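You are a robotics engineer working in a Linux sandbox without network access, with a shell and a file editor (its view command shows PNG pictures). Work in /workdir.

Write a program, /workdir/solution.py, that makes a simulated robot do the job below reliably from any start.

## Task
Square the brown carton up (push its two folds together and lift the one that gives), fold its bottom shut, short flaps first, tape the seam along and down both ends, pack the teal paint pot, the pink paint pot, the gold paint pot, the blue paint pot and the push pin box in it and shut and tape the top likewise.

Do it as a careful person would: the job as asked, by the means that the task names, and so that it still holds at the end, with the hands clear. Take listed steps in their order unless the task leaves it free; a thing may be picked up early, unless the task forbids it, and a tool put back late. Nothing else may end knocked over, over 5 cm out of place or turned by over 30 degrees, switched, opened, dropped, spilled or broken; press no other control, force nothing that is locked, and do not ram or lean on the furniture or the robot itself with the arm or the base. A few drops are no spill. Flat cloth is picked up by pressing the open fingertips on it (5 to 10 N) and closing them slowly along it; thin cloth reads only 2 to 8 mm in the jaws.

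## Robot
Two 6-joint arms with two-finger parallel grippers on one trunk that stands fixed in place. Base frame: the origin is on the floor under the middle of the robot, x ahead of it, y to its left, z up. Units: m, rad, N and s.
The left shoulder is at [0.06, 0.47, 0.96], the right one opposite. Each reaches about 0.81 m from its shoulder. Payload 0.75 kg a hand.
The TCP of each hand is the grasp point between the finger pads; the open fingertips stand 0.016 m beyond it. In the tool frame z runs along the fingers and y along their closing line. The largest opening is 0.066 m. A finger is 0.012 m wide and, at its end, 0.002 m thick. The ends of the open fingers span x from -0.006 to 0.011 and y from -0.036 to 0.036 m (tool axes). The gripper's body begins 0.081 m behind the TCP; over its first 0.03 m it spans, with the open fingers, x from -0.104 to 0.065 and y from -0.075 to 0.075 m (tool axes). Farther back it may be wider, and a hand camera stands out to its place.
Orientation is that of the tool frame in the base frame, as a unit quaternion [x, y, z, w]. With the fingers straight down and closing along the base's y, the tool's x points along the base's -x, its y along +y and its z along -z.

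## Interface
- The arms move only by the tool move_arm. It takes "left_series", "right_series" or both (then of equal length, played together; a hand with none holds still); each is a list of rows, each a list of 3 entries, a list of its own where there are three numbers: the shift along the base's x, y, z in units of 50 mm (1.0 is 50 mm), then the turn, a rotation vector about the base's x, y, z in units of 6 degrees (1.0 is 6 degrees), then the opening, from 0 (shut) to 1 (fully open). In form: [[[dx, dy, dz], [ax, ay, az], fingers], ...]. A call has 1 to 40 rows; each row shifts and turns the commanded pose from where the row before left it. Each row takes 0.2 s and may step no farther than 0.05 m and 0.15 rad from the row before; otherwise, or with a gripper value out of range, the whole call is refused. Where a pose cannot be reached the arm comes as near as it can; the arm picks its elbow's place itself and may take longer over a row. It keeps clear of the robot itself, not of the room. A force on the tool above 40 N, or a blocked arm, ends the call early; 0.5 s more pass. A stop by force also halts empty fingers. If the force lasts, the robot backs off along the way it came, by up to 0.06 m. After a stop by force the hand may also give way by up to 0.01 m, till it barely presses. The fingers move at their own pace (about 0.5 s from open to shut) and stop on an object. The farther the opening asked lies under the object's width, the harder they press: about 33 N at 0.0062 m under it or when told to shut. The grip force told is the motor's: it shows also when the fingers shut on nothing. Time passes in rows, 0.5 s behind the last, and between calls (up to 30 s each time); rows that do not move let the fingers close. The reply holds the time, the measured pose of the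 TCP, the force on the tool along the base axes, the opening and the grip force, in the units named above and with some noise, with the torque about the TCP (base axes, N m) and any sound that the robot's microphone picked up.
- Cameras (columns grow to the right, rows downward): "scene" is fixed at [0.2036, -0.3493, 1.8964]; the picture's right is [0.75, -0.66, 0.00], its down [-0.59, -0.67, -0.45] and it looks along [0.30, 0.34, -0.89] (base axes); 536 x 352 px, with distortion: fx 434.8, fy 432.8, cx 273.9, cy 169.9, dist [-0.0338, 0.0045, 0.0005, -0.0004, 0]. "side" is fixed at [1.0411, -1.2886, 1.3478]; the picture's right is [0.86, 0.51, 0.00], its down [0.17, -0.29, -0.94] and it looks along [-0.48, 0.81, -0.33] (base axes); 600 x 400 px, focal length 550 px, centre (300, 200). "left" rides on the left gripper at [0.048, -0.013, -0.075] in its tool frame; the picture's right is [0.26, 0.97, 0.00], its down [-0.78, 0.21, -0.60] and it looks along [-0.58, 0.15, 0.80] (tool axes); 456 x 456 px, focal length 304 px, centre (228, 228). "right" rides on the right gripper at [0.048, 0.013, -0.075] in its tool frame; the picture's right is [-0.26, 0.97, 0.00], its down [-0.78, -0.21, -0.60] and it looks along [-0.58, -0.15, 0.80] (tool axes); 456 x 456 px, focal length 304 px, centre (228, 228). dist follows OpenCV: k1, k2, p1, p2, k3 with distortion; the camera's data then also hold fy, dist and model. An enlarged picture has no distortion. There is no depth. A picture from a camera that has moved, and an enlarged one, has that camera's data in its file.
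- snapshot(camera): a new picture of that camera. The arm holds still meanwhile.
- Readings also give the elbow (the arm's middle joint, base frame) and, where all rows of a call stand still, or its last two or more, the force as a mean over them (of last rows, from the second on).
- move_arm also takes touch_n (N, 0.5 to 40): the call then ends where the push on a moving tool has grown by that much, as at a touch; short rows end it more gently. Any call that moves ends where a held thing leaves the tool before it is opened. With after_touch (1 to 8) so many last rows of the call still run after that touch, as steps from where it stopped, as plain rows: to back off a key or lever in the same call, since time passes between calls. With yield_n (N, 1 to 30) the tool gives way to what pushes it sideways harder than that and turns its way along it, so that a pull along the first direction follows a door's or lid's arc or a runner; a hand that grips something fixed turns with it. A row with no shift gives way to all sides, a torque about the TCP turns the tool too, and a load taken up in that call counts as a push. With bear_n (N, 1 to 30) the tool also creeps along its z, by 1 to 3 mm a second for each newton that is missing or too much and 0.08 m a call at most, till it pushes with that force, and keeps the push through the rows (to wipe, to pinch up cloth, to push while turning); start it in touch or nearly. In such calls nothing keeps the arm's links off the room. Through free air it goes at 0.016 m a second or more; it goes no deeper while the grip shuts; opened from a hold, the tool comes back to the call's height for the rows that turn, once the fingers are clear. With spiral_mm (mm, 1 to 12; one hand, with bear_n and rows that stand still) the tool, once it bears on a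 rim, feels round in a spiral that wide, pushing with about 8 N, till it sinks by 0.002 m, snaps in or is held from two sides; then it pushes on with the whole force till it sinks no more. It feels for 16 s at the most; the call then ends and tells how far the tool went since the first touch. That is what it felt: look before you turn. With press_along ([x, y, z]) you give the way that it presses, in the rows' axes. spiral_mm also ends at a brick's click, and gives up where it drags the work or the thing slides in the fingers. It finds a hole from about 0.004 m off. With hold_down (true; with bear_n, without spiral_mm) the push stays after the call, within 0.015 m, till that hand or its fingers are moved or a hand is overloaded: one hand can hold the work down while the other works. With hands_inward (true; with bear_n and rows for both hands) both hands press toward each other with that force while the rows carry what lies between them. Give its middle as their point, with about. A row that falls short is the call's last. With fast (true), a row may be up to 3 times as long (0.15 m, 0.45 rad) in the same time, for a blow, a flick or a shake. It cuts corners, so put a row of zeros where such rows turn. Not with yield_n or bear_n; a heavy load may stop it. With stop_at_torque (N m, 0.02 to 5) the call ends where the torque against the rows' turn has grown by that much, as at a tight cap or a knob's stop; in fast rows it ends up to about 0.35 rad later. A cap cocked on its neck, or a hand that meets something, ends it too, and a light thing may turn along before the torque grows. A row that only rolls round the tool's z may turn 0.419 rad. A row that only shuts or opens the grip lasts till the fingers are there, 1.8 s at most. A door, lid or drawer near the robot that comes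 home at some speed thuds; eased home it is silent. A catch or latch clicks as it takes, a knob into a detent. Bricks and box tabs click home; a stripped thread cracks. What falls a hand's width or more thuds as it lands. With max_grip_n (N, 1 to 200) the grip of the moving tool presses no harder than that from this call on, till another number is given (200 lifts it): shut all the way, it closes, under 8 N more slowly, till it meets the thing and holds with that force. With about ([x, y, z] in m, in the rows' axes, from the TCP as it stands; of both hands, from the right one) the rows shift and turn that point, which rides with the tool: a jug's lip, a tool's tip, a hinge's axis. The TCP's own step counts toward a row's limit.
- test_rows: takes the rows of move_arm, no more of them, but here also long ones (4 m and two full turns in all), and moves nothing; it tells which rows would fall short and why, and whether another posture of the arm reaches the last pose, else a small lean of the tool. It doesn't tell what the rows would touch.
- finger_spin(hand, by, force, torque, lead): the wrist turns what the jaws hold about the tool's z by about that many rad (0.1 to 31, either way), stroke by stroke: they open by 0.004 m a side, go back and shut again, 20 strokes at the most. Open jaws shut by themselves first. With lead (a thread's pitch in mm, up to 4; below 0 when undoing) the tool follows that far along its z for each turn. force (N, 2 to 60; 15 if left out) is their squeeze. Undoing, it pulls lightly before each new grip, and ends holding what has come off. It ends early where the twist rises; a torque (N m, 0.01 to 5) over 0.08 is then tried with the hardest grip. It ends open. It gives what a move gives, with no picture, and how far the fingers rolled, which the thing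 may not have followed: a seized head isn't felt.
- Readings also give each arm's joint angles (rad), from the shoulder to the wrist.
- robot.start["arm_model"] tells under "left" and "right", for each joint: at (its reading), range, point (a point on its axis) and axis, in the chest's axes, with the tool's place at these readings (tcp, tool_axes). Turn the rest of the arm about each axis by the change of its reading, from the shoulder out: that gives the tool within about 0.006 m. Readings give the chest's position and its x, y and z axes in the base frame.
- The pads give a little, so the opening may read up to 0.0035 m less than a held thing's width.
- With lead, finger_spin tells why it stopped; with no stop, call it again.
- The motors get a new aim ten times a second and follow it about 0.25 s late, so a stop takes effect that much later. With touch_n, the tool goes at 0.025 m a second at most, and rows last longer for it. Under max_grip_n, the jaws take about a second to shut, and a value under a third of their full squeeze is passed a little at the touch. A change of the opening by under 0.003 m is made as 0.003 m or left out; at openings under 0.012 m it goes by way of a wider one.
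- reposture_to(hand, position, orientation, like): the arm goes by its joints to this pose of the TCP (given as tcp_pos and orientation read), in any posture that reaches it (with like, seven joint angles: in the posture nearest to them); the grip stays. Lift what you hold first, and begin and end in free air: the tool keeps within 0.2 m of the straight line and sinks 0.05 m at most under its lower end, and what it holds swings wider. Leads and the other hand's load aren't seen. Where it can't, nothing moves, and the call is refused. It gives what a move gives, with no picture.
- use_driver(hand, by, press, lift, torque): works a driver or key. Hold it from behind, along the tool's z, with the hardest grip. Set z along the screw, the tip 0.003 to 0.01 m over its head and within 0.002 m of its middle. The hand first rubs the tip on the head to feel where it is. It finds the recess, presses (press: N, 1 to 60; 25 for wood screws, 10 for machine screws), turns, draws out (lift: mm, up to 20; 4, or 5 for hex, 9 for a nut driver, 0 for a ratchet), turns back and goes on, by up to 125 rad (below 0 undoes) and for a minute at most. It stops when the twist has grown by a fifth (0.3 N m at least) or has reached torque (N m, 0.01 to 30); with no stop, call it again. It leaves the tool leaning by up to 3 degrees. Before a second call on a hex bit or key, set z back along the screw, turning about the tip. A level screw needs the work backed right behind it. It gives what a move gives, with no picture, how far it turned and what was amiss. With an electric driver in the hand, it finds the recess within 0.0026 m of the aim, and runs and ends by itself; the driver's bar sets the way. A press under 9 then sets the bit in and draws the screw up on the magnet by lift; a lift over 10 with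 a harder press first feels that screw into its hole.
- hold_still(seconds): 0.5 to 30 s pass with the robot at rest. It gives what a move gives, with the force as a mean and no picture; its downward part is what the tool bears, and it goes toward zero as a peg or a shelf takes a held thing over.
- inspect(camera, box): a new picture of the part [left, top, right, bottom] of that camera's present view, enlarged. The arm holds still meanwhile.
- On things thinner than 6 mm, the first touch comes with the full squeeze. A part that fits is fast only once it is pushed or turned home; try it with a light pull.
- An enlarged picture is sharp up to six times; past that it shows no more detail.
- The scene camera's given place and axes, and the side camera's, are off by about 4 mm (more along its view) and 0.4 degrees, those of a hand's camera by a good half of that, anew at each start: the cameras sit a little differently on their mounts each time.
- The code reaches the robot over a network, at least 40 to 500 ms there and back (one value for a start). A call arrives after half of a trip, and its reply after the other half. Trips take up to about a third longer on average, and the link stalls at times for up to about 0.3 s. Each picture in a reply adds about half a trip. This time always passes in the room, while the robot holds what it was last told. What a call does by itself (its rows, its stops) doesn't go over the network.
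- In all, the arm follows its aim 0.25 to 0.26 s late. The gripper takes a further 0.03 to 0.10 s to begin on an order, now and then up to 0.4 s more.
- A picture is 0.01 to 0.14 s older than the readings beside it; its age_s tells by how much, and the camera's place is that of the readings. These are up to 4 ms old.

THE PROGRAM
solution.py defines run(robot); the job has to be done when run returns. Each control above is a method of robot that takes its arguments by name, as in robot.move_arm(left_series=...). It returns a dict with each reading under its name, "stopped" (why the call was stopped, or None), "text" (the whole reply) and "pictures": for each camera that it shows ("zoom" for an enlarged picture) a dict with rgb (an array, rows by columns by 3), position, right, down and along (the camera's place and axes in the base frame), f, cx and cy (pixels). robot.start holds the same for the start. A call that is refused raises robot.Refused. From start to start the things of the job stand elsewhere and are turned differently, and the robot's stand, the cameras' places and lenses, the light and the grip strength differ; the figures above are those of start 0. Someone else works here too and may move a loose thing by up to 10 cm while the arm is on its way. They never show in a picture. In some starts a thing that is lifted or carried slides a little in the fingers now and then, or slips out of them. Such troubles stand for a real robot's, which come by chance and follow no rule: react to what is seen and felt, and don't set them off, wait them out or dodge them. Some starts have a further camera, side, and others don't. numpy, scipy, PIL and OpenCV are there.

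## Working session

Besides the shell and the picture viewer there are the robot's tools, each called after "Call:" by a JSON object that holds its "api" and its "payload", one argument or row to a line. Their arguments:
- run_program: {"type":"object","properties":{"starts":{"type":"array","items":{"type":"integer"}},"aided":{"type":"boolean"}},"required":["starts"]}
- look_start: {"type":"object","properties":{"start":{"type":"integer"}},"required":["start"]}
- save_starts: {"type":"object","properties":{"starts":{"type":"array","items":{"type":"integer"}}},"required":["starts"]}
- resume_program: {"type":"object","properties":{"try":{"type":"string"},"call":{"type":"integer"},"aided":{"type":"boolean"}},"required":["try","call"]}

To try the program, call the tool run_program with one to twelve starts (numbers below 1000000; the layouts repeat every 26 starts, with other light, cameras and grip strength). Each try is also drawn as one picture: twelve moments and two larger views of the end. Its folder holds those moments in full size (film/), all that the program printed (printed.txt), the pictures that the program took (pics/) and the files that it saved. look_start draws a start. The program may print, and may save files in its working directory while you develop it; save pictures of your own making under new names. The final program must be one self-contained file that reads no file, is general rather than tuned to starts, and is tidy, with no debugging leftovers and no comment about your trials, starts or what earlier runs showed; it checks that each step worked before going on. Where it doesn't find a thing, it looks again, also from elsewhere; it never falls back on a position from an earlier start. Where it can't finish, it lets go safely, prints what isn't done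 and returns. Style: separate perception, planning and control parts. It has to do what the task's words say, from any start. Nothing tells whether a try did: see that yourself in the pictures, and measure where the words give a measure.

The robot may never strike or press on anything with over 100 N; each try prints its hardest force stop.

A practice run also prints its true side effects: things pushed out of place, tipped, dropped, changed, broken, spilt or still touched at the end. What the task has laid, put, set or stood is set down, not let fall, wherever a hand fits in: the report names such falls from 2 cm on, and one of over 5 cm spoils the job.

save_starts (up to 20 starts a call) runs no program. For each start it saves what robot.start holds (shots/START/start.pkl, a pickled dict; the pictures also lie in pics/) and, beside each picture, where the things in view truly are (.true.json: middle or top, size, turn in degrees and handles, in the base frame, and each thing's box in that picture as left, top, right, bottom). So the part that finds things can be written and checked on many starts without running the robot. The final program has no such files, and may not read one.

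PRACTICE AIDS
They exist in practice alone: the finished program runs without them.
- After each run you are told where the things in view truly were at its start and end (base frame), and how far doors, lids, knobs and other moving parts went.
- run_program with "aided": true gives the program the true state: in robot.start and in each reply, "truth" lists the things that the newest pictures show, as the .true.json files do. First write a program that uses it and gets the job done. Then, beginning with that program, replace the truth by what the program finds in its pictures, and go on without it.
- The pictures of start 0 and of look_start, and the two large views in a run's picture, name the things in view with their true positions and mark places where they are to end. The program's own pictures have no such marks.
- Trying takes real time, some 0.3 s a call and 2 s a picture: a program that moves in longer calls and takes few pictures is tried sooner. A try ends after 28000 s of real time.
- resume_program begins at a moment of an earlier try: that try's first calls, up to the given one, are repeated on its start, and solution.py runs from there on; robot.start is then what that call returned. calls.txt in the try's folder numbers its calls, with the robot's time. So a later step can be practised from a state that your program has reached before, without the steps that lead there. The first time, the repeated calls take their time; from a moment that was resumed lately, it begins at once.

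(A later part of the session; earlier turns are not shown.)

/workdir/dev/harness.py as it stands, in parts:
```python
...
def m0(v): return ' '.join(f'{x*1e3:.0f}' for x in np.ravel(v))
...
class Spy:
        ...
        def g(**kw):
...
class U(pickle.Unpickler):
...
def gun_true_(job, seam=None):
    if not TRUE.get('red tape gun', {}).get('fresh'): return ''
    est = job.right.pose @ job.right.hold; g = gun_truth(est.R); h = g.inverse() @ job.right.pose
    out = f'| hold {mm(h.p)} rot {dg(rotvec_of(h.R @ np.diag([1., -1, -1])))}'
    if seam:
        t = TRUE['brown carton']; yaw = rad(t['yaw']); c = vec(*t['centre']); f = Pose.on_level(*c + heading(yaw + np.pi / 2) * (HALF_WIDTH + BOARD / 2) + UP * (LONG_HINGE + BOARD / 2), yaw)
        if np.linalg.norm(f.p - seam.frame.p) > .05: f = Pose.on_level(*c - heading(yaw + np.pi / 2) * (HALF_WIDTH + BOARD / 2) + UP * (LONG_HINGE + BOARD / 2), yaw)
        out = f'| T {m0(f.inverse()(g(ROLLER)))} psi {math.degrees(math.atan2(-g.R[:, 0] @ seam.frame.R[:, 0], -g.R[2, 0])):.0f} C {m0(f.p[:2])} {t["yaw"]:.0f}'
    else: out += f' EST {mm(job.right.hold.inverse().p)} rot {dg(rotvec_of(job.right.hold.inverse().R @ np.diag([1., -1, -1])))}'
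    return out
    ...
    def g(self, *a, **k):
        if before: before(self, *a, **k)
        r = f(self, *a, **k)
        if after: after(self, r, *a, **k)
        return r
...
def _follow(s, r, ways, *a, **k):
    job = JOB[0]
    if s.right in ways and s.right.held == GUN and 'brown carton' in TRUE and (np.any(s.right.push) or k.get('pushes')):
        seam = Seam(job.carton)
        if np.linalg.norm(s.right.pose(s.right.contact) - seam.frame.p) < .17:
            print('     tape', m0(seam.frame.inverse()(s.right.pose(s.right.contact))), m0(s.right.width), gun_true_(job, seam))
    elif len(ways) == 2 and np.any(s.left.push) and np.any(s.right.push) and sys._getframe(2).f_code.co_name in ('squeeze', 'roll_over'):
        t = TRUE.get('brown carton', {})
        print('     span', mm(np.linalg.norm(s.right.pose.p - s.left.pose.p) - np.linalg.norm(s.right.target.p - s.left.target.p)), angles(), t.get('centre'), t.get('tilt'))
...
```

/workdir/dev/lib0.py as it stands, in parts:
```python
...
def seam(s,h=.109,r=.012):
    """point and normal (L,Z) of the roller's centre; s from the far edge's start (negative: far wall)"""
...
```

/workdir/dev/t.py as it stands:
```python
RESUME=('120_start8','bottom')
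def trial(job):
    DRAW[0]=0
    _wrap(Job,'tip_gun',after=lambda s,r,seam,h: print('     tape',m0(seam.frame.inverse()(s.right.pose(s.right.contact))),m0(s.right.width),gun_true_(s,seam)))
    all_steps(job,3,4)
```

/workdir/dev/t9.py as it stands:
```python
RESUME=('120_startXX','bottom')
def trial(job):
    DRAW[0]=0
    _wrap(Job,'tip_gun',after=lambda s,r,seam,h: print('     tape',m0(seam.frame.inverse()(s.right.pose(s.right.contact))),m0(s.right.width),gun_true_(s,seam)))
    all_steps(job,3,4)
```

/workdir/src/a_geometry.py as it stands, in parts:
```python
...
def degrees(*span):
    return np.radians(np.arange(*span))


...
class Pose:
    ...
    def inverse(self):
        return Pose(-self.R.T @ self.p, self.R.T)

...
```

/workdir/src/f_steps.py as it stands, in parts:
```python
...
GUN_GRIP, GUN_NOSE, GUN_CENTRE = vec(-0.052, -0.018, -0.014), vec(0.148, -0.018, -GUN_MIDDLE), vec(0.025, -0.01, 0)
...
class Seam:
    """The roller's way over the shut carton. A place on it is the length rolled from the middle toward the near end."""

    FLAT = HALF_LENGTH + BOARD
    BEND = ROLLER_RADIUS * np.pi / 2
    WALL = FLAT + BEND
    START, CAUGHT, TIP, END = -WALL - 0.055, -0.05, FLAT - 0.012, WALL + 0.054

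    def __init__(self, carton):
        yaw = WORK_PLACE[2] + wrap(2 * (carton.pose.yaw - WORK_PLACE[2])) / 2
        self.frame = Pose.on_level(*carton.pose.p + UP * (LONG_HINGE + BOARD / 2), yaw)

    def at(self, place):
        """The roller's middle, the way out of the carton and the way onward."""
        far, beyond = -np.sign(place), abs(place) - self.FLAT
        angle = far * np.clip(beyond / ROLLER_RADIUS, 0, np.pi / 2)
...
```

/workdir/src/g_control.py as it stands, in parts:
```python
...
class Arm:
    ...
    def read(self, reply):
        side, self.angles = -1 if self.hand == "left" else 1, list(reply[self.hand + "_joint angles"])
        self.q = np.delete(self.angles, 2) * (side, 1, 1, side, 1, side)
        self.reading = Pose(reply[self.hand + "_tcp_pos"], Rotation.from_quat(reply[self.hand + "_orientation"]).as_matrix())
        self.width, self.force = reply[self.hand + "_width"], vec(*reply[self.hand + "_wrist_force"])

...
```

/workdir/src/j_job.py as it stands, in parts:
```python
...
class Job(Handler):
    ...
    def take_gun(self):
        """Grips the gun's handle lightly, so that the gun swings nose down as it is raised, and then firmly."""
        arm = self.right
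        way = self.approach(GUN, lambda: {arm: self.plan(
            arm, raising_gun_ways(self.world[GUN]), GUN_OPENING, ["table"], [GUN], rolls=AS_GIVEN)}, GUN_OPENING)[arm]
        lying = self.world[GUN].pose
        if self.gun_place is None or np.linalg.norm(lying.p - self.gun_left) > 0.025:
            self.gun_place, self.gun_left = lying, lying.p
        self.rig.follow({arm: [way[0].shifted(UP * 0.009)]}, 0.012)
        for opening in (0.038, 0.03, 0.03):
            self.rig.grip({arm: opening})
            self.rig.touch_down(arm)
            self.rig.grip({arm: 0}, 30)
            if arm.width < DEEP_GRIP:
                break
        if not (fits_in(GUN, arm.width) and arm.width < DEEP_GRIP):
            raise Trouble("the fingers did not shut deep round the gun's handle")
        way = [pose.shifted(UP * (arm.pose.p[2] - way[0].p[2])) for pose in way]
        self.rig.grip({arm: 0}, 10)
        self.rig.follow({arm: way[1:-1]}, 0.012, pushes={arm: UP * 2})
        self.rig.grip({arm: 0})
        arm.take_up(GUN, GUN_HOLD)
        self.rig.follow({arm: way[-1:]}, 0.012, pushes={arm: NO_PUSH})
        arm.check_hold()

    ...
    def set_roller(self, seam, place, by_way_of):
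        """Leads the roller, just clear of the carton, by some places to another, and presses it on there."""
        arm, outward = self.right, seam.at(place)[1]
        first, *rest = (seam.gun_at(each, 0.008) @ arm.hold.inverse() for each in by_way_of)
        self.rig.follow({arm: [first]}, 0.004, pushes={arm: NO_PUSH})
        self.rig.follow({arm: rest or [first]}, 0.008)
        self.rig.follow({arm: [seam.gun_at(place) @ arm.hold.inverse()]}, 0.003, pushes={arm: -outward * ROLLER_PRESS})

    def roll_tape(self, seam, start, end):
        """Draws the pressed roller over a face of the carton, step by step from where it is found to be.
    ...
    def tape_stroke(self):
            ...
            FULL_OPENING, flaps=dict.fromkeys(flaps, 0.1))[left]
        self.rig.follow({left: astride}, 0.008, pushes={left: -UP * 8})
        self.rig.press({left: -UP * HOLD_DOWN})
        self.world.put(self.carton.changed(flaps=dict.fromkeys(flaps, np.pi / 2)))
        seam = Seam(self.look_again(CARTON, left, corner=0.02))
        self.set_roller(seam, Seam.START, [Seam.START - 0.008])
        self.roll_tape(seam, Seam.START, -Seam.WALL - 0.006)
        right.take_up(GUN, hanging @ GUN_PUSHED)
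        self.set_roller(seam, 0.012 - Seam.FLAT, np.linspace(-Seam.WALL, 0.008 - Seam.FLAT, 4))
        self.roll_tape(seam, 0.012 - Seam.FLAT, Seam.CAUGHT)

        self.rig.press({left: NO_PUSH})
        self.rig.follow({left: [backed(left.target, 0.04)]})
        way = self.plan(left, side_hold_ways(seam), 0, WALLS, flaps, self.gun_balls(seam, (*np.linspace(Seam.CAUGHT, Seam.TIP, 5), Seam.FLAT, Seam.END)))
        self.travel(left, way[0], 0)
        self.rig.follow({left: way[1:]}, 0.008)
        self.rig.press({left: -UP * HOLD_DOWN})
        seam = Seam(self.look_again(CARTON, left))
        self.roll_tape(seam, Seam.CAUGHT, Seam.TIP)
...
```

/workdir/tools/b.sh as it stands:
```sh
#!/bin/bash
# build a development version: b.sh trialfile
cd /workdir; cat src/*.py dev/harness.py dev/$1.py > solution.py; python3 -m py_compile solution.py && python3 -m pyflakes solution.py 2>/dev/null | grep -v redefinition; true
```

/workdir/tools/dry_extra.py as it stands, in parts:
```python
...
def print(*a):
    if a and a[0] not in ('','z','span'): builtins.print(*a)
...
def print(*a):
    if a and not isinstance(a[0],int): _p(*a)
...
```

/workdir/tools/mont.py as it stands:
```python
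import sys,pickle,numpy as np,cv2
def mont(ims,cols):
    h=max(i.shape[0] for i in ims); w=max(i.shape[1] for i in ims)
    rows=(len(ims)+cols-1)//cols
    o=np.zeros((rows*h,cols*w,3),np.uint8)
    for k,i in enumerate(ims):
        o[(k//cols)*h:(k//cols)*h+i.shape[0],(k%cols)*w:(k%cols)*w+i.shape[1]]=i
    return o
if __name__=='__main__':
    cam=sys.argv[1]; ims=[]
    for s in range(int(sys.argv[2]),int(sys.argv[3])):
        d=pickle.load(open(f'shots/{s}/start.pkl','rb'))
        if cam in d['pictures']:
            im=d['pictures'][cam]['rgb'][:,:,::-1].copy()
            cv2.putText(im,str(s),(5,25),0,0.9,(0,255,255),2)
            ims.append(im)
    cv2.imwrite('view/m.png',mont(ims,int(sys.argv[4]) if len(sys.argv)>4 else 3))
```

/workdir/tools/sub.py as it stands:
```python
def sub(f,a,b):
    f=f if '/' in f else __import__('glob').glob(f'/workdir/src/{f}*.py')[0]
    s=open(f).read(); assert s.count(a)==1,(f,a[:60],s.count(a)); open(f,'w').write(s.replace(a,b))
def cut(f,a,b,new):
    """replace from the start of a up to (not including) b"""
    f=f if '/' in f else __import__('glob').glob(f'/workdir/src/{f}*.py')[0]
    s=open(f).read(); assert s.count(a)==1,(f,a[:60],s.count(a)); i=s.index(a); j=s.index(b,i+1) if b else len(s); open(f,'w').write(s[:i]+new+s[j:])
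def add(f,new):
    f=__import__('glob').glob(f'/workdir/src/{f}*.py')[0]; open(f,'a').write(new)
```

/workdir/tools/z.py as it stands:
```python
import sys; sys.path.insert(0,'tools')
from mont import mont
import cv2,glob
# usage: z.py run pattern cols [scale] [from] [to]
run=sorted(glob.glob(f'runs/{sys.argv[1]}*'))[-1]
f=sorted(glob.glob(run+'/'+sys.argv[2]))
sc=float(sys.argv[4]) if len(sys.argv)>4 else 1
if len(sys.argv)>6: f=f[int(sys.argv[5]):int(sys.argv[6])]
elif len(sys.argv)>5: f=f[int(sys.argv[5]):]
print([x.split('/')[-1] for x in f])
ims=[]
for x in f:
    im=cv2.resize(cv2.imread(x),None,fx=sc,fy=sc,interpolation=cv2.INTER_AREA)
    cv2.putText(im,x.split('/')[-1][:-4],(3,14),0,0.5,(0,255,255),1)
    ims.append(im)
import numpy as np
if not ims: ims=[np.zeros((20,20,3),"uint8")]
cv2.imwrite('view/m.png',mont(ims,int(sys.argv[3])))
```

View /workdir/view/m.png

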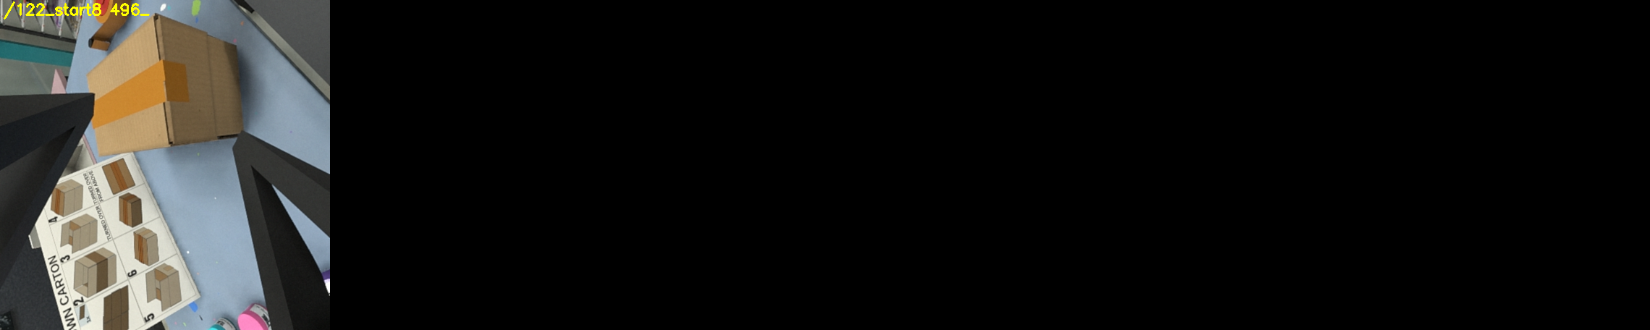

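```bash
cd /workdir && cat > tools/ends.py <<'E'
import re,glob,cv2,numpy as np,sys
ims=[]
for d in sum((sorted(glob.glob(f'/workdir/runs/{r}*')) for r in sys.argv[1:]),[]):
    L=sorted(glob.glob(d+'/pics/*.png'))
    names=[f.split('_')[-1][:-4] for f in L]
    for i in range(4,len(L)-1):
        if names[i]=='left' and names[i-1]=='zoom' and (names[i-3:i-1]==['zoom','right'] and names[i+1] in('right','left') and int(L[i+1].split('/')[-1].split('_')[0])-int(L[i].split('/')[-1].split('_')[0])>1 or names[i-2]=='zoom' and names[i+1:i+3]==['zoom','right'] and 'right' in names[i-4:i-2]):
            im=cv2.imread(L[i]); cv2.putText(im,d[-11:]+' '+L[i].split('/')[-1][:4],(5,20),0,.7,(0,255,255),2); ims.append(cv2.resize(im,(300,300)))
while len(ims)%6: ims.append(ims[0]*0)
cv2.imwrite('/workdir/view/m.png',np.vstack([np.hstack(ims[i:i+6]) for i in range(0,len(ims),6)]))
E
python3 tools/ends.py 120 122
```

```text
(no output)
```

View /workdir/view/m.png

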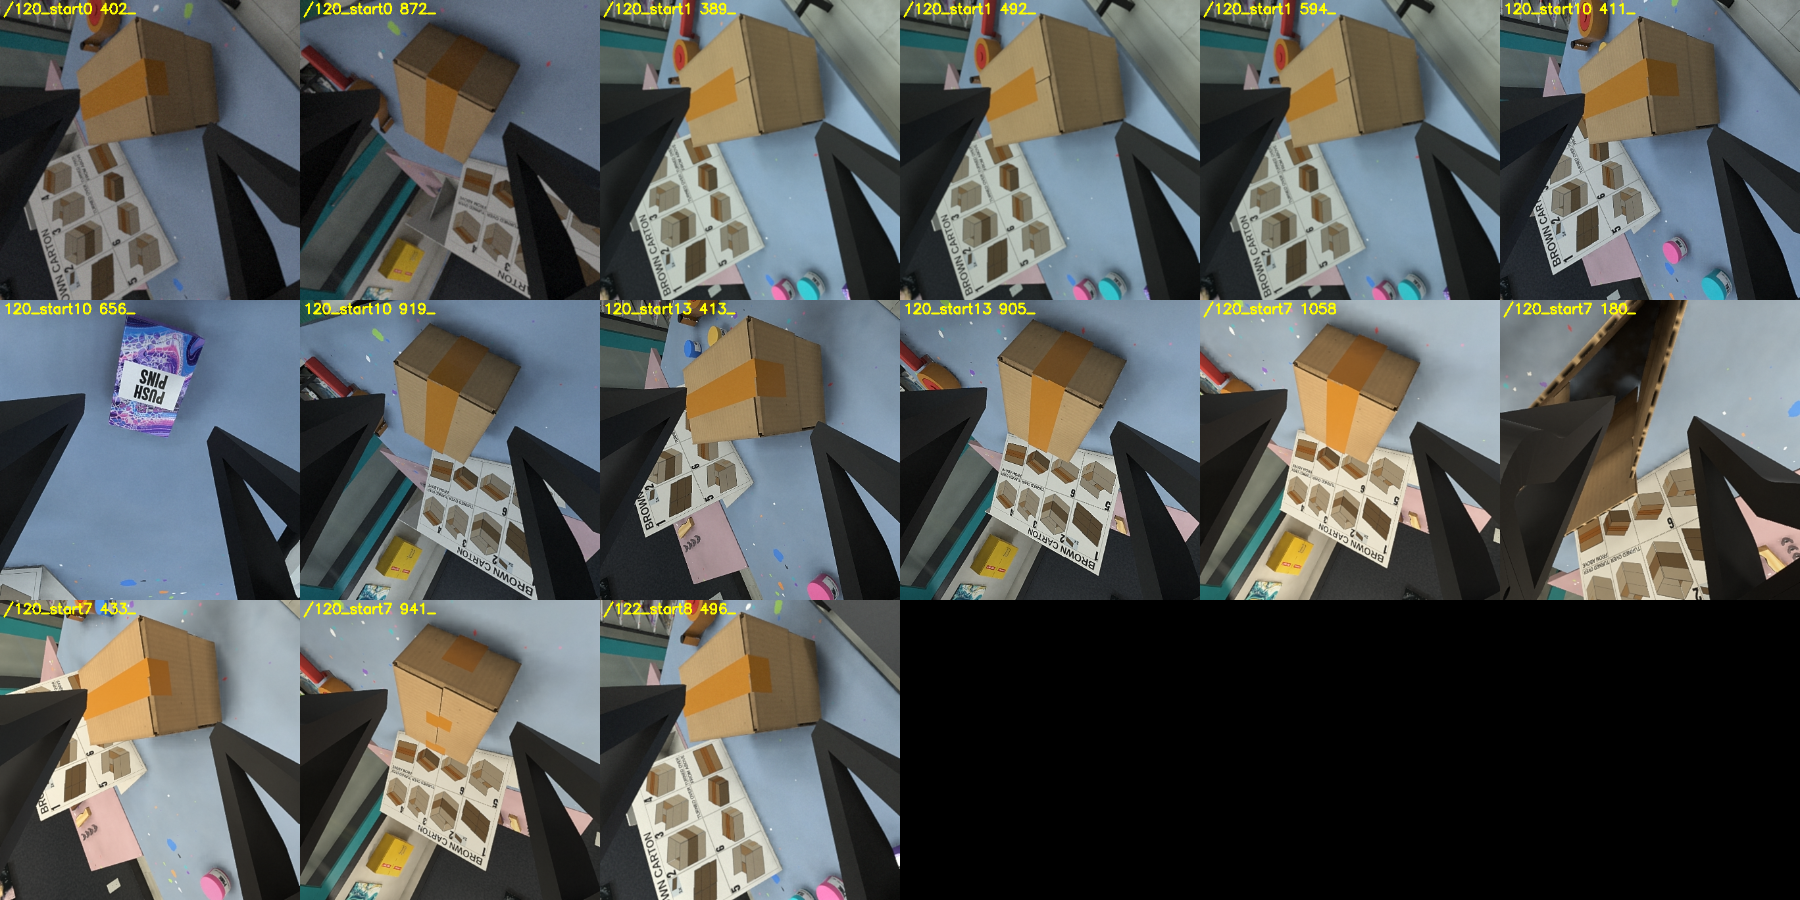

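```bash
cd /workdir && PYTHONPATH=tools python3 - <<'E'
from sub import *
sub('f','''    START, CAUGHT, TIP, END = -WALL - 0.055, -0.05, FLAT - 0.012, WALL + 0.054
''','''    START, LANDING, CAUGHT, TIP, END = -WALL - 0.055, 0.024 - FLAT, -0.05, FLAT - 0.012, WALL + 0.054
''')
sub('j','''        self.set_roller(seam, 0.012 - Seam.FLAT, np.linspace(-Seam.WALL, 0.008 - Seam.FLAT, 4))
        self.roll_tape(seam, 0.012 - Seam.FLAT, Seam.CAUGHT)
''','''        self.set_roller(seam, Seam.LANDING, np.linspace(-Seam.WALL, Seam.LANDING, 6))
        self.roll_tape(seam, Seam.LANDING, Seam.CAUGHT)
''')
sub('j','''        if self.gun_place is None or np.linalg.norm(lying.p - self.gun_left) > 0.025:
            self.gun_place, self.gun_left = lying, lying.p
''','''        if self.gun_place is None or self.gun_left is not None and np.linalg.norm(lying.p - self.gun_left) > 0.025:
            self.gun_place = lying
        self.gun_left = None
''')
s=open('dev/harness.py').read()
s=s.replace("""psi {math.degrees(math.atan2(-g.R[:, 0] @ seam.frame.R[:, 0], -g.R[2, 0])):.0f} C {m0(f.p[:2])} {t["yaw"]:.0f}'""",
"""psi {math.degrees(math.atan2(-g.R[:, 0] @ seam.frame.R[:, 0], -g.R[2, 0])):.0f} C {m0(f.p[:2])} {t["yaw"]:.0f} sw {math.degrees(math.asin(g.R[:, 0] @ seam.frame.R[:, 1])):.1f}/{math.degrees(math.asin(est.R[:, 0] @ seam.frame.R[:, 1])):.1f} grip {m0(f.inverse()(g(GUN_GRIP))[1])}/{m0(seam.frame.inverse()(est(GUN_GRIP))[1])}'""")
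s=s.replace("and (np.any(s.right.push) or k.get('pushes')):","and True:")
open('dev/harness.py','w').write(s)
E
sed 's/XX/8/' dev/t9.py > dev/t.py; tools/b.sh t
```

```text
(no output)
```

Call:
{"api": "resume_program", "payload": {
  "try": "120_start8",
  "call": 268,
  "aided": true
}}

```text
start 8: the program ran to its end; ended at 1116 s after 299 calls; force stops 0; side effects: none; picture: runs/123_start8/film.png
truly, at the start (base frame, m): brown carton middle [0.332, 0.063, 0.742], turned -77.0 degrees; teal paint pot middle [0.48, 0.229, 0.76], turned -52.0 degrees; brown carton inside top [0.291, 0.054, 0.818], turned -77.0 degrees; pink paint pot middle [0.498, 0.382, 0.76], turned -85.0 degrees; gold paint pot middle [0.692, -0.212, 0.76], turned -76.0 degrees; blue paint pot middle [0.683, -0.313, 0.76], turned -72.0 degrees; push pin box middle [0.267, 0.233, 0.757], turned -80.0 degrees; brown carton left top flap middle [0.405, 0.111, 0.748], turned to 0.0 degrees (shut 90.0, open 0.0); brown carton left wall middle [0.325, 0.093, 0.748], turned to 2.0 degrees (shut 90.0, open 0.0); brown carton front top flap middle [0.416, 0.083, 0.742], turned to 0.0 degrees (shut 90.0, open 0.0); brown carton left bottom flap middle [0.245, 0.074, 0.748], turned to 0.0 degrees (shut 90.0, open 0.0); brown carton front bottom flap middle [0.248, 0.044, 0.742], turned to 0.0 degrees (shut 90.0, open 0.0); red tape gun middle [0.381, -0.377, 0.769], turned 8.0 degrees; brown carton back top flap middle [0.45, -0.063, 0.751], turned to 0.0 degrees (shut 90.0, open 0.0); brown carton back wall middle [0.365, -0.083, 0.751], turned to 178.0 degrees (shut 90.0, open 0.0); carton leaflet middle [0.724, 0.112, 0.873], turned -93.0 degrees
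truly, at the end (base frame, m): brown carton middle [0.397, -0.125, 0.864], turned -25.0 degrees; teal paint pot middle [0.603, 0.401, 0.76], turned -17.0 degrees; brown carton inside top [0.43, -0.056, 0.906], turned -25.0 degrees; pink paint pot middle [0.498, 0.382, 0.76], turned -85.0 degrees; gold paint pot middle [0.692, -0.212, 0.76], turned -76.0 degrees; blue paint pot middle [0.683, -0.313, 0.76], turned -72.0 degrees; push pin box middle [0.328, 0.353, 0.757], turned -81.0 degrees; red tape gun middle [0.38, -0.375, 0.769], turned -7.0 degrees
truly, parts that move: brown carton left top flap turns from 90 (shut) to 0 (open) degrees: 0 at the start, -1.1 to 0 on the way, -0.9 at the end; brown carton left wall turns from 90 (shut) to 0 (open) degrees: 2 at the start, 2 to 89.2 on the way, 89.2 at the end; brown carton front top flap turns from 90 (shut) to 0 (open) degrees: 0 at the start, 0 to 5.3 on the way, 1.6 at the end; brown carton left bottom flap turns from 90 (shut) to 0 (open) degrees: 0 at the start, 0 to 90 on the way, 90 at the end; brown carton front bottom flap turns from 90 (shut) to 0 (open) degrees: 0 at the start, 0 to 90.3 on the way, 90.1 at the end; brown carton back top flap turns from 90 (shut) to 0 (open) degrees: 0 at the start, -0.5 to 1.4 on the way, 1.4 at the end; brown carton back wall turns from 90 (shut) to 0 (open) degrees: 178 at the start, 90.8 to 178 on the way, 90.8 at the end; brown carton back bottom flap turns from 90 (shut) to 0 (open) degrees: 49.6 at the start, 49.6 to 90.3 on the way, 90.3 at the end
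```

```bash
cd /workdir && grep -v "heard: rip\|measure" runs/123_start8/log.txt | sed 's/ C [-0-9]* [-0-9]* [-0-9]*//' | cut -c1-120 | head -70
```

```text
#268 > take_gun  | TRUE bB=50 bT=1 fB=53 fT=2 lB=88 lT=-1 lW=89 rB=88
#283 gun taken 19.2 | hold -54.2 -10.9 -17.2 rot 8.5 -40.5 -3.5 EST -55.0 -18.0 -19.0 rot 0.0 -42.0 0.0
#283 > tape_stroke  | TRUE bB=50 bT=1 fB=53 fT=2 lB=88 lT=-1 lW=89 rB=88
#287 gun seen None | hold -55.7 -19.1 -30.6 rot 7.7 -41.1 -3.0 EST -56.4 -17.1 -22.3 rot 1.1 -38.7 -0.7
#297 > set_roller    | TRUE bB=90 fB=90 fT=2 lB=90 lT=-1 lW=89 rB=90
#298      tape 130 -0 -68 19 | T 134 3 -69 psi 0 sw 2.0/-0.5 grip 13/15
#299      tape 130 -1 -68 19 | T 134 3 -69 psi 0 sw 2.0/-0.5 grip 13/15
#300      tape 105 4 -61 20 | T 123 6 -66 psi -2 sw 2.1/-0.3 grip 17/20
#301      tape 117 1 -44 20 | T 122 -1 -47 psi -3 sw 1.5/-0.2 grip 13/16
#302      tape 117 2 -30 20 | T 124 1 -35 psi -5 sw 1.6/-0.1 grip 13/17
#303      tape 121 4 -13 20 | T 123 1 -18 psi -5 sw 1.7/0.2 grip 14/17
#304      tape 119 6 -5 20 | T 124 1 -10 psi -5 sw 2.0/0.6 grip 14/18
#304 > set_roller    | TRUE bB=90 fB=90 fT=2 lB=90 lT=-1 lW=89 rB=90
#305      tape 129 4 2 19 | T 135 3 -1 psi -0 sw 2.0/0.2 grip 13/17
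#306      tape 85 4 16 19 | T 91 1 15 psi -1 sw 1.4/-0.3 grip 15/19
#307      tape 82 8 9 19 | T 67 -4 12 psi 6 sw -1.4/0.3 grip 16/21
#308      tape 62 5 11 19 | T 46 -7 12 psi 6 sw -1.7/0.1 grip 15/18
#309      tape 47 5 12 19 | T 31 -4 12 psi 5 sw -1.3/0.3 grip 15/18
#318      tape 24 5 12 19 | T 8 -7 12 psi 4 sw -2.0/0.1 grip 16/18
#319      tape 8 4 11 19 | T -9 -7 12 psi 3 sw -1.9/0.1 grip 16/18
#320      tape -9 4 12 19 | T -27 -6 12 psi 3 sw -1.9/0.2 grip 16/17
#321      tape -27 4 12 19 | T -45 -9 12 psi 3 sw -2.3/0.0 grip 15/18
#322      tape -43 4 13 19 | T -61 -10 12 psi 1 sw -2.3/0.1 grip 15/18
#323      tape -61 4 12 19 | T -78 -10 12 psi 1 sw -2.2/0.2 grip 15/17
#324      tape -78 5 12 19 | T -95 -7 12 psi -0 sw -2.0/0.1 grip 16/18
#325      tape -98 1 6 19 | T -116 -9 6 psi -1 sw -2.9/-0.8 grip 17/17
#326      tape -96 4 17 19 | T -115 -2 11 psi -1 sw -1.9/-0.3 grip 18/19
#327      tape -111 -0 20 19 | T -103 -10 27 psi -67 sw -2.7/0.3 grip 14/13
#328 gun seen None | hold -62.0 -23.5 -25.1 rot 4.9 -35.7 2.1 EST -61.2 -18.7 -22.1 rot 6.0 -35.4 1.1
#328      tape -104 -14 26 19 | T -103 -10 27 psi -67 sw -2.7/-3.0 grip 14/12
#328 > set_roller    | TRUE bB=90 fB=90 lB=90 lW=89 rB=90 rW=89
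#329      tape -109 -1 20 19 | T -108 2 22 psi -66 sw 0.2/-0.1 grip 15/14
#330      tape -131 -1 -19 19 | T -131 2 -18 psi -65 sw 0.2/-0.1 grip 15/13
#331      tape -118 -3 -23 19 | T -121 -2 -26 psi -65 sw -1.2/-0.6 grip 14/13
#332      tape -115 -5 -39 20 | T -123 -26 -47 psi -62 sw -9.8/-1.0 grip 12/12
#333      tape -119 -3 -56 20 | T -123 -23 -64 psi -62 sw -9.0/-0.5 grip 12/12
#334      tape -118 -5 -66 20 | T -124 -26 -74 psi -48 sw -9.8/-1.0 grip 12/12
#335     heard: snap 
#335      tape -118 -7 -69 20 | T -125 -28 -75 psi -43 sw -9.9/-1.1 grip 11/11
#337      tape -151 0 34 19 | T -150 -23 32 psi -46 sw -8.6/0.1 grip 13/14
#339 > put_back right | TRUE bB=90 bT=1 fB=90 lB=90 lW=89 rB=90 rW=89
#341 gun seen None | hold -56.3 -12.1 -21.9 rot -2.5 -40.3 3.8 EST -56.1 -17.3 -21.0 rot 0.1 -39.7 1.6
#353 tape_holds left True
#357 tape_holds right False
#357 trouble with taping the seam: the tape does not lie all along the seam and down both ends
#357 > back_off  | TRUE bB=90 fB=90 fT=2 lB=90 lW=89 rB=90 rW=89
#364 > take_gun  | TRUE 
#383 gun taken 19.2 | hold -54.7 -8.3 -18.0 rot 14.7 -39.4 -5.5 EST -55.0 -18.0 -19.0 rot 0.0 -42.0 0.0
#383 > tape_stroke  | TRUE bB=90 fB=90 fT=2 lB=90 lW=89 rB=90 rW=89
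#387 gun seen None | hold -56.3 -20.6 -30.4 rot 5.7 -41.9 -1.7 EST -58.1 -17.1 -23.6 rot 1.2 -40.3 -1.1
#396 > set_roller    | TRUE bB=90 fB=90 fT=5 lB=90 lW=89 rB=90
#397      tape 129 -2 -68 19 | T 132 -0 -67 psi 1 sw 1.0/-0.4 grip 13/13
#398      tape 129 -2 -68 19 | T 132 -0 -67 psi 1 sw 1.0/-0.4 grip 13/13
#399      tape 105 1 -63 20 | T 122 -1 -63 psi -1 sw 0.2/-0.7 grip 16/17
#400      tape 119 -0 -43 20 | T 122 -4 -46 psi -3 sw 0.4/-0.2 grip 13/15
#401      tape 118 2 -28 20 | T 123 -3 -31 psi -4 sw 0.5/0.2 grip 13/15
#402      tape 118 4 -13 20 | T 122 -2 -15 psi -4 sw 0.7/0.3 grip 14/17
#403      tape 120 2 -3 21 | T 123 -3 -6 psi -5 sw 0.8/0.3 grip 14/15
#403 > set_roller    | TRUE bB=90 fB=90 fT=5 lB=90 lW=89 rB=90
#404      tape 130 1 2 19 | T 136 -3 2 psi -0 sw 1.0/0.2 grip 12/15
#405      tape 86 2 15 19 | T 90 -2 16 psi -1 sw 0.1/-0.5 grip 15/18
#406      tape 84 6 10 19 | T 81 -5 12 psi 2 sw -1.1/0.3 grip 16/19
#407      tape 66 2 10 19 | T 51 -12 12 psi 5 sw -2.5/-0.1 grip 13/16
#408      tape 48 5 12 19 | T 34 -9 12 psi 4 sw -2.3/0.2 grip 15/18
#417      tape 27 5 11 19 | T 10 -10 12 psi 4 sw -3.2/0.1 grip 17/18
#418      tape 8 4 12 19 | T -8 -14 12 psi 3 sw -3.3/0.1 grip 15/17
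#419      tape -9 4 12 19 | T -25 -8 12 psi 2 sw -3.0/0.1 grip 17/17
#420      tape -26 4 12 19 | T -43 -10 12 psi 2 sw -3.2/0.4 grip 16/17
#421      tape -42 4 12 19 | T -59 -12 12 psi 1 sw -3.2/0.2 grip 16/17
#422      tape -58 4 13 19 | T -74 -9 12 psi 0 sw -3.0/0.3 grip 17/17
```

```bash
cd /workdir && grep -v "heard: rip\|measure" runs/123_start8/log.txt | sed 's/ C [-0-9]* [-0-9]* [-0-9]*//' | cut -c1-120 | sed -n '71,150p' | grep -v "tape [0-9]"; ls runs/123_start8/pics | grep png | tail -50 | tr '\n' ' '
```

```text
#423      tape -75 4 11 19 | T -91 -6 12 psi -0 sw -3.0/-0.0 grip 18/17
#424      tape -97 1 5 19 | T -113 -11 5 psi -0 sw -4.0/-0.8 grip 18/17
#425      tape -96 3 19 19 | T -113 -11 11 psi -1 sw -3.8/-0.1 grip 18/18
#426      tape -109 -0 20 19 | T -104 -15 29 psi -67 sw -4.0/0.3 grip 14/13
#427 gun seen None | hold -60.8 -22.8 -25.7 rot 5.3 -36.0 1.2 EST -60.3 -18.8 -22.1 rot 6.1 -35.8 0.9
#427      tape -105 -16 27 19 | T -104 -15 29 psi -67 sw -4.0/-4.2 grip 14/14
#427 > set_roller    | TRUE bB=90 fB=90 lB=90 lW=89 rB=90 rW=89
#428      tape -109 -0 18 19 | T -108 2 19 psi -66 sw 0.2/-0.0 grip 15/14
#429      tape -128 -2 -18 19 | T -128 1 -17 psi -65 sw 0.1/0.0 grip 14/12
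#430      tape -116 -5 -23 20 | T -122 -16 -30 psi -63 sw -5.5/-0.8 grip 11/11
#431      tape -116 -4 -40 20 | T -124 -28 -50 psi -62 sw -10.3/-1.0 grip 12/13
#432      tape -120 -3 -54 20 | T -123 -28 -63 psi -62 sw -10.3/-0.7 grip 12/13
#433      tape -115 -5 -66 20 | T -124 -29 -76 psi -47 sw -10.9/-1.3 grip 12/13
#434     heard: snap 
#434      tape -117 -4 -66 20 | T -125 -32 -75 psi -43 sw -10.9/-0.9 grip 10/12
#436      tape -152 -1 33 19 | T -152 -29 30 psi -45 sw -9.9/0.1 grip 10/12
#438 > put_back right | TRUE bB=90 fB=90 lB=90 lW=89 rB=90 rW=89
#440 gun seen None | hold -56.5 -12.5 -22.1 rot -2.7 -40.0 4.6 EST -57.1 -17.5 -22.2 rot -0.1 -39.3 2.8
#452 tape_holds left True
#456 tape_holds right False
#456 trouble with taping the seam: the tape does not lie all along the seam and down both ends
#456 > back_off  | TRUE bB=90 fB=90 fT=2 lB=90 lW=89 rB=90 rW=89
#463 > take_gun  | TRUE 
#481 gun taken 19.5 | hold -55.4 -8.1 -17.2 rot 15.3 -39.7 -5.8 EST -55.0 -18.0 -19.0 rot 0.0 -42.0 0.0
#481 > tape_stroke  | TRUE bB=90 fB=90 fT=2 lB=90 lW=89 rB=90 rW=89
#485 gun seen None | hold -56.1 -18.0 -29.5 rot 8.4 -41.3 -3.0 EST -57.8 -17.2 -24.0 rot 0.8 -40.7 -0.5
#493 > set_roller    | TRUE bB=90 fB=90 fT=5 lB=90 lW=89 rB=90
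#500 > set_roller    | TRUE bB=90 fB=90 fT=5 lB=90 lW=89 rB=90
#516      tape -11 3 12 19 | T -18 -8 12 psi -1 sw -1.9/0.2 grip 16/16
#517      tape -30 4 12 19 | T -37 -6 12 psi -1 sw -1.9/0.2 grip 17/17
#518      tape -46 5 13 19 | T -53 -4 12 psi -2 sw -1.9/0.3 grip 17/17
#519      tape -62 4 11 19 | T -67 -6 12 psi -3 sw -1.8/0.2 grip 16/17
#520      tape -79 4 12 19 | T -86 -6 11 psi -3 sw -1.6/0.5 grip 16/16
#521      tape -105 0 6 19 | T -113 -8 7 psi -3 sw -2.9/-0.6 grip 16/16
#522      tape -101 4 18 19 | T -112 -5 13 psi -3 sw -1.8/0.1 grip 18/18
#523      tape -113 -0 19 19 | T -105 -9 27 psi -67 sw -2.0/0.4 grip 14/12
#524 gun seen None | hold -61.9 -23.6 -25.2 rot 4.8 -38.3 1.5 EST -61.3 -19.2 -21.9 rot 6.1 -38.0 1.2
#524      tape -106 -10 26 19 | T -104 -9 29 psi -67 sw -2.0/-2.3 grip 14/14
#524 > set_roller    | TRUE bB=90 fB=90 lB=90 lW=89 rB=90 rW=89
#525      tape -110 -1 20 19 | T -110 -0 20 psi -65 sw 0.2/0.1 grip 13/13
#526      tape -129 -1 -19 19 | T -129 1 -18 psi -65 sw 0.1/-0.2 grip 14/13
#527      tape -117 -4 -24 20 | T -120 -6 -27 psi -65 sw -1.8/-0.6 grip 12/12
#528      tape -116 -5 -42 20 | T -122 -28 -49 psi -63 sw -9.9/-1.0 grip 11/12
#529      tape -120 -3 -56 20 | T -123 -26 -64 psi -62 sw -9.6/-0.3 grip 12/12
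#530      tape -118 -5 -67 20 | T -124 -29 -74 psi -48 sw -10.2/-1.2 grip 11/12
#531     heard: snap 
#531      tape -118 -5 -68 20 | T -127 -29 -76 psi -43 sw -10.0/-0.9 grip 10/12
#533      tape -153 -1 33 19 | T -152 -27 31 psi -45 sw -8.9/0.3 grip 9/12
#535 > put_back right | TRUE bB=90 bT=1 fB=90 lB=90 lW=89 rB=90 rW=89
#537 gun seen None | hold -57.8 -11.6 -21.5 rot -2.3 -40.2 4.1 EST -57.0 -17.6 -22.1 rot -0.1 -39.5 3.1
#549 tape_holds left True
#553 tape_holds right False
#553 trouble with taping the seam: the tape does not lie all along the seam and down both ends
#553 > back_off  | TRUE bB=90 fB=90 fT=2 lB=90 rB=90 rW=89
#560 FAILED taping the bottom Traceback (most recent call last):
  File "solution.py", line 2525, in all_steps
    try: step()
         ~~~~^^
  File "solution.py", line 2367, in tape
    self.persist("taping the seam", lambda: end in self.taped, attempt)
    ~~~~~~~~~~~~^^^^^^^^^^^^^^^^^^^^^^^^^^^^^^^^^^^^^^^^^^^^^^^^^^^^^^^
  File "solution.py", line 1745, in persist
    raise Trouble(f"{what} did not work")
<run_path>.Trouble: taping the seam did not work

#560 > back_off  | TRUE 
325_left.png 326_zoom.png 329_left.png 330_zoom.png 335_left.png 336_zoom.png 356_left.png 357_zoom.png 369_zoom.png 383_zoom.png 389_right.png 392_zoom.png 393_zoom.png 395_left.png 398_zoom.png 400_right.png 409_right.png 430_left.png 431_zoom.png 433_left.png 434_zoom.png 440_left.png 441_zoom.png 460_left.png 461_zoom.png 473_zoom.png 486_zoom.png 493_right.png 496_zoom.png 497_zoom.png 499_left.png 501_zoom.png 503_right.png 513_right.png 532_left.png 533_zoom.png 536_left.png 537_zoom.png 541_left.png 542_zoom.png 561_left.png 562_zoom.png 574_zoom.png 587_zoom.png 593_right.png 597_zoom.png 598_zoom.png 600_left.png 602_zoom.png 604_right.png 
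```

```bash
cd /workdir && python3 tools/z.py 123 'pics/[346]0[0-4]_*.png' 4 0.9; python3 tools/z.py 123 'pics/39[58]*.png' 4 0.9 >/dev/null; python3 - <<'E'
import cv2,numpy as np
L=[cv2.resize(cv2.imread(f'/workdir/runs/123_start8/pics/{n}.png'),(456,456)) for n in ('395_left','398_zoom','400_right','604_right')]
cv2.imwrite('/workdir/view/m.png',np.hstack(L))
E
```

```text
['400_right.png', '600_left.png', '602_zoom.png', '604_right.png']
```

View /workdir/view/m.png

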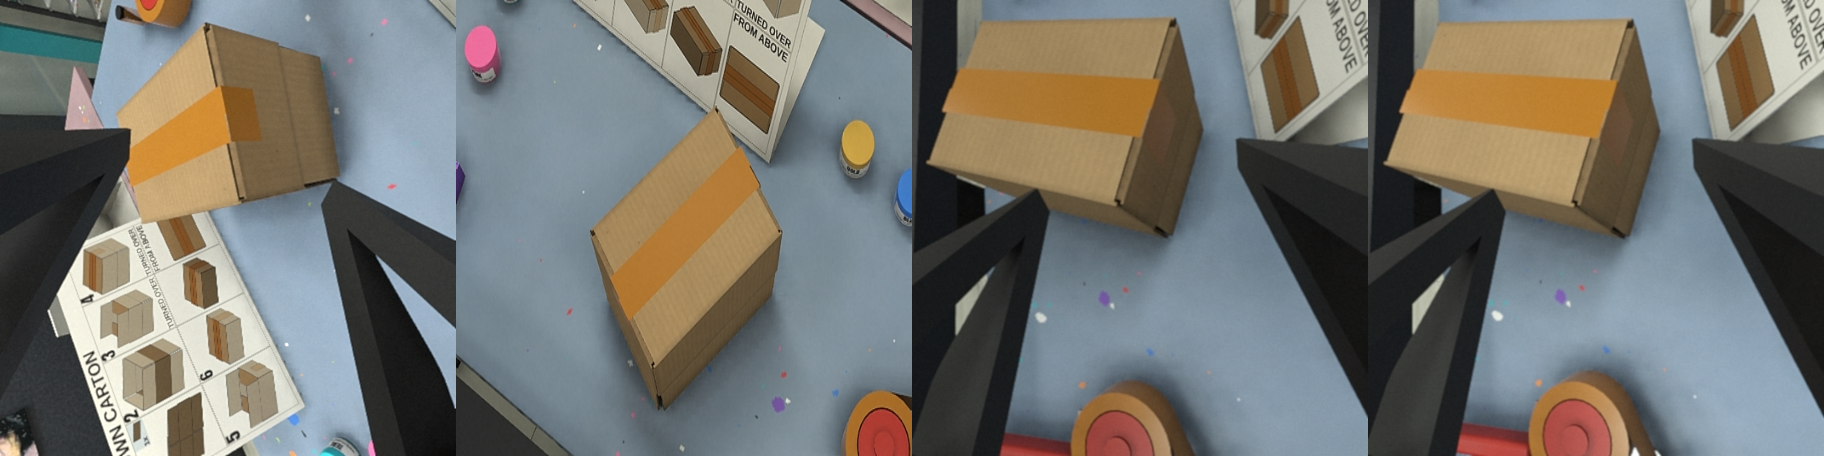

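```bash
cd /workdir && cat > /tmp/g4.py <<'E'
exec(open('/workdir/tools/dv.py').read())
import re
def views_of(d):
    L=sorted(glob.glob(d+'/pics/*.png')); names=[f.split('_')[-1][:-4] for f in L]
    return L,names
im=cv2.imread('/workdir/runs/123_start8/pics/400_right.png')[...,::-1]
print(open('/workdir/runs/123_start8/pics/400_right.json').read()[:600])
f=cv2.GaussianBlur(np.float32(im/255),(0,0),1)
for y in range(50,200,10):
    x=int(round(268-(y-50)*.28)); print(y,x,f[y,x].round(3),cv2.cvtColor(f[y:y+1,x:x+1],cv2.COLOR_RGB2HSV)[0,0].round(2))
E
python3 /tmp/g4.py; sed -n '/^def viewpoints/,/^def /p' src/e_planning.py
```

```text
{"position": [0.556, -0.2213, 1.0985], "right": [0.9669, -0.086, -0.2402], "down": [-0.1097, -0.9901, -0.0873], "along": [-0.2304, 0.1108, -0.9668], "f": 304.1, "cx": 228.0, "cy": 228.0, "age_s": 0.029}
50 268 [0.33  0.268 0.185] [34.36  0.44  0.33]
60 265 [0.326 0.265 0.179] [35.28  0.45  0.33]
70 262 [0.325 0.266 0.181] [35.26  0.44  0.33]
80 260 [0.319 0.261 0.178] [35.47  0.44  0.32]
90 257 [0.316 0.259 0.178] [35.07  0.44  0.32]
100 254 [0.359 0.269 0.187] [28.68  0.48  0.36]
110 251 [0.361 0.268 0.186] [28.12  0.49  0.36]
120 248 [0.356 0.265 0.189] [27.29  0.47  0.36]
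130 246 [0.348 0.263 0.189] [28.05  0.46  0.35]
140 243 [0.346 0.257 0.184] [27.03  0.47  0.35]
150 240 [0.337 0.251 0.175] [27.95  0.48  0.34]
160 237 [0.309 0.257 0.178] [36.01  0.42  0.31]
170 234 [0.309 0.254 0.175] [35.56  0.43  0.31]
180 232 [0.297 0.244 0.171] [34.88  0.42  0.3 ]
190 229 [0.31  0.258 0.18 ] [35.9   0.42  0.31]
def viewpoints(room, mount, point, distance, count, lean=0.55, axis=-UP, seed=0):
    """Joint readings, drawn at random, at which a hand's camera has a point well in view."""
    random = np.random.default_rng(seed)
    poses = []
    for _ in range(count):
        aside = random.normal(size=3)
        along = unit(axis + (aside - axis * (aside @ axis)) * lean)
        camera = Pose(point - along * distance * random.uniform(0.88, 1.12), tool_axes(along, random.normal(size=3)) @ turn((-0.33, 0, 0)))
        poses.append(camera @ mount.inverse())
    q = room.linkage.joints(poses)
    q = q[joint_margin(q) > 0.08]
    return q[room.clearance(q) > 0.04] if len(q) else q


def spread_out(q, count, start):
```

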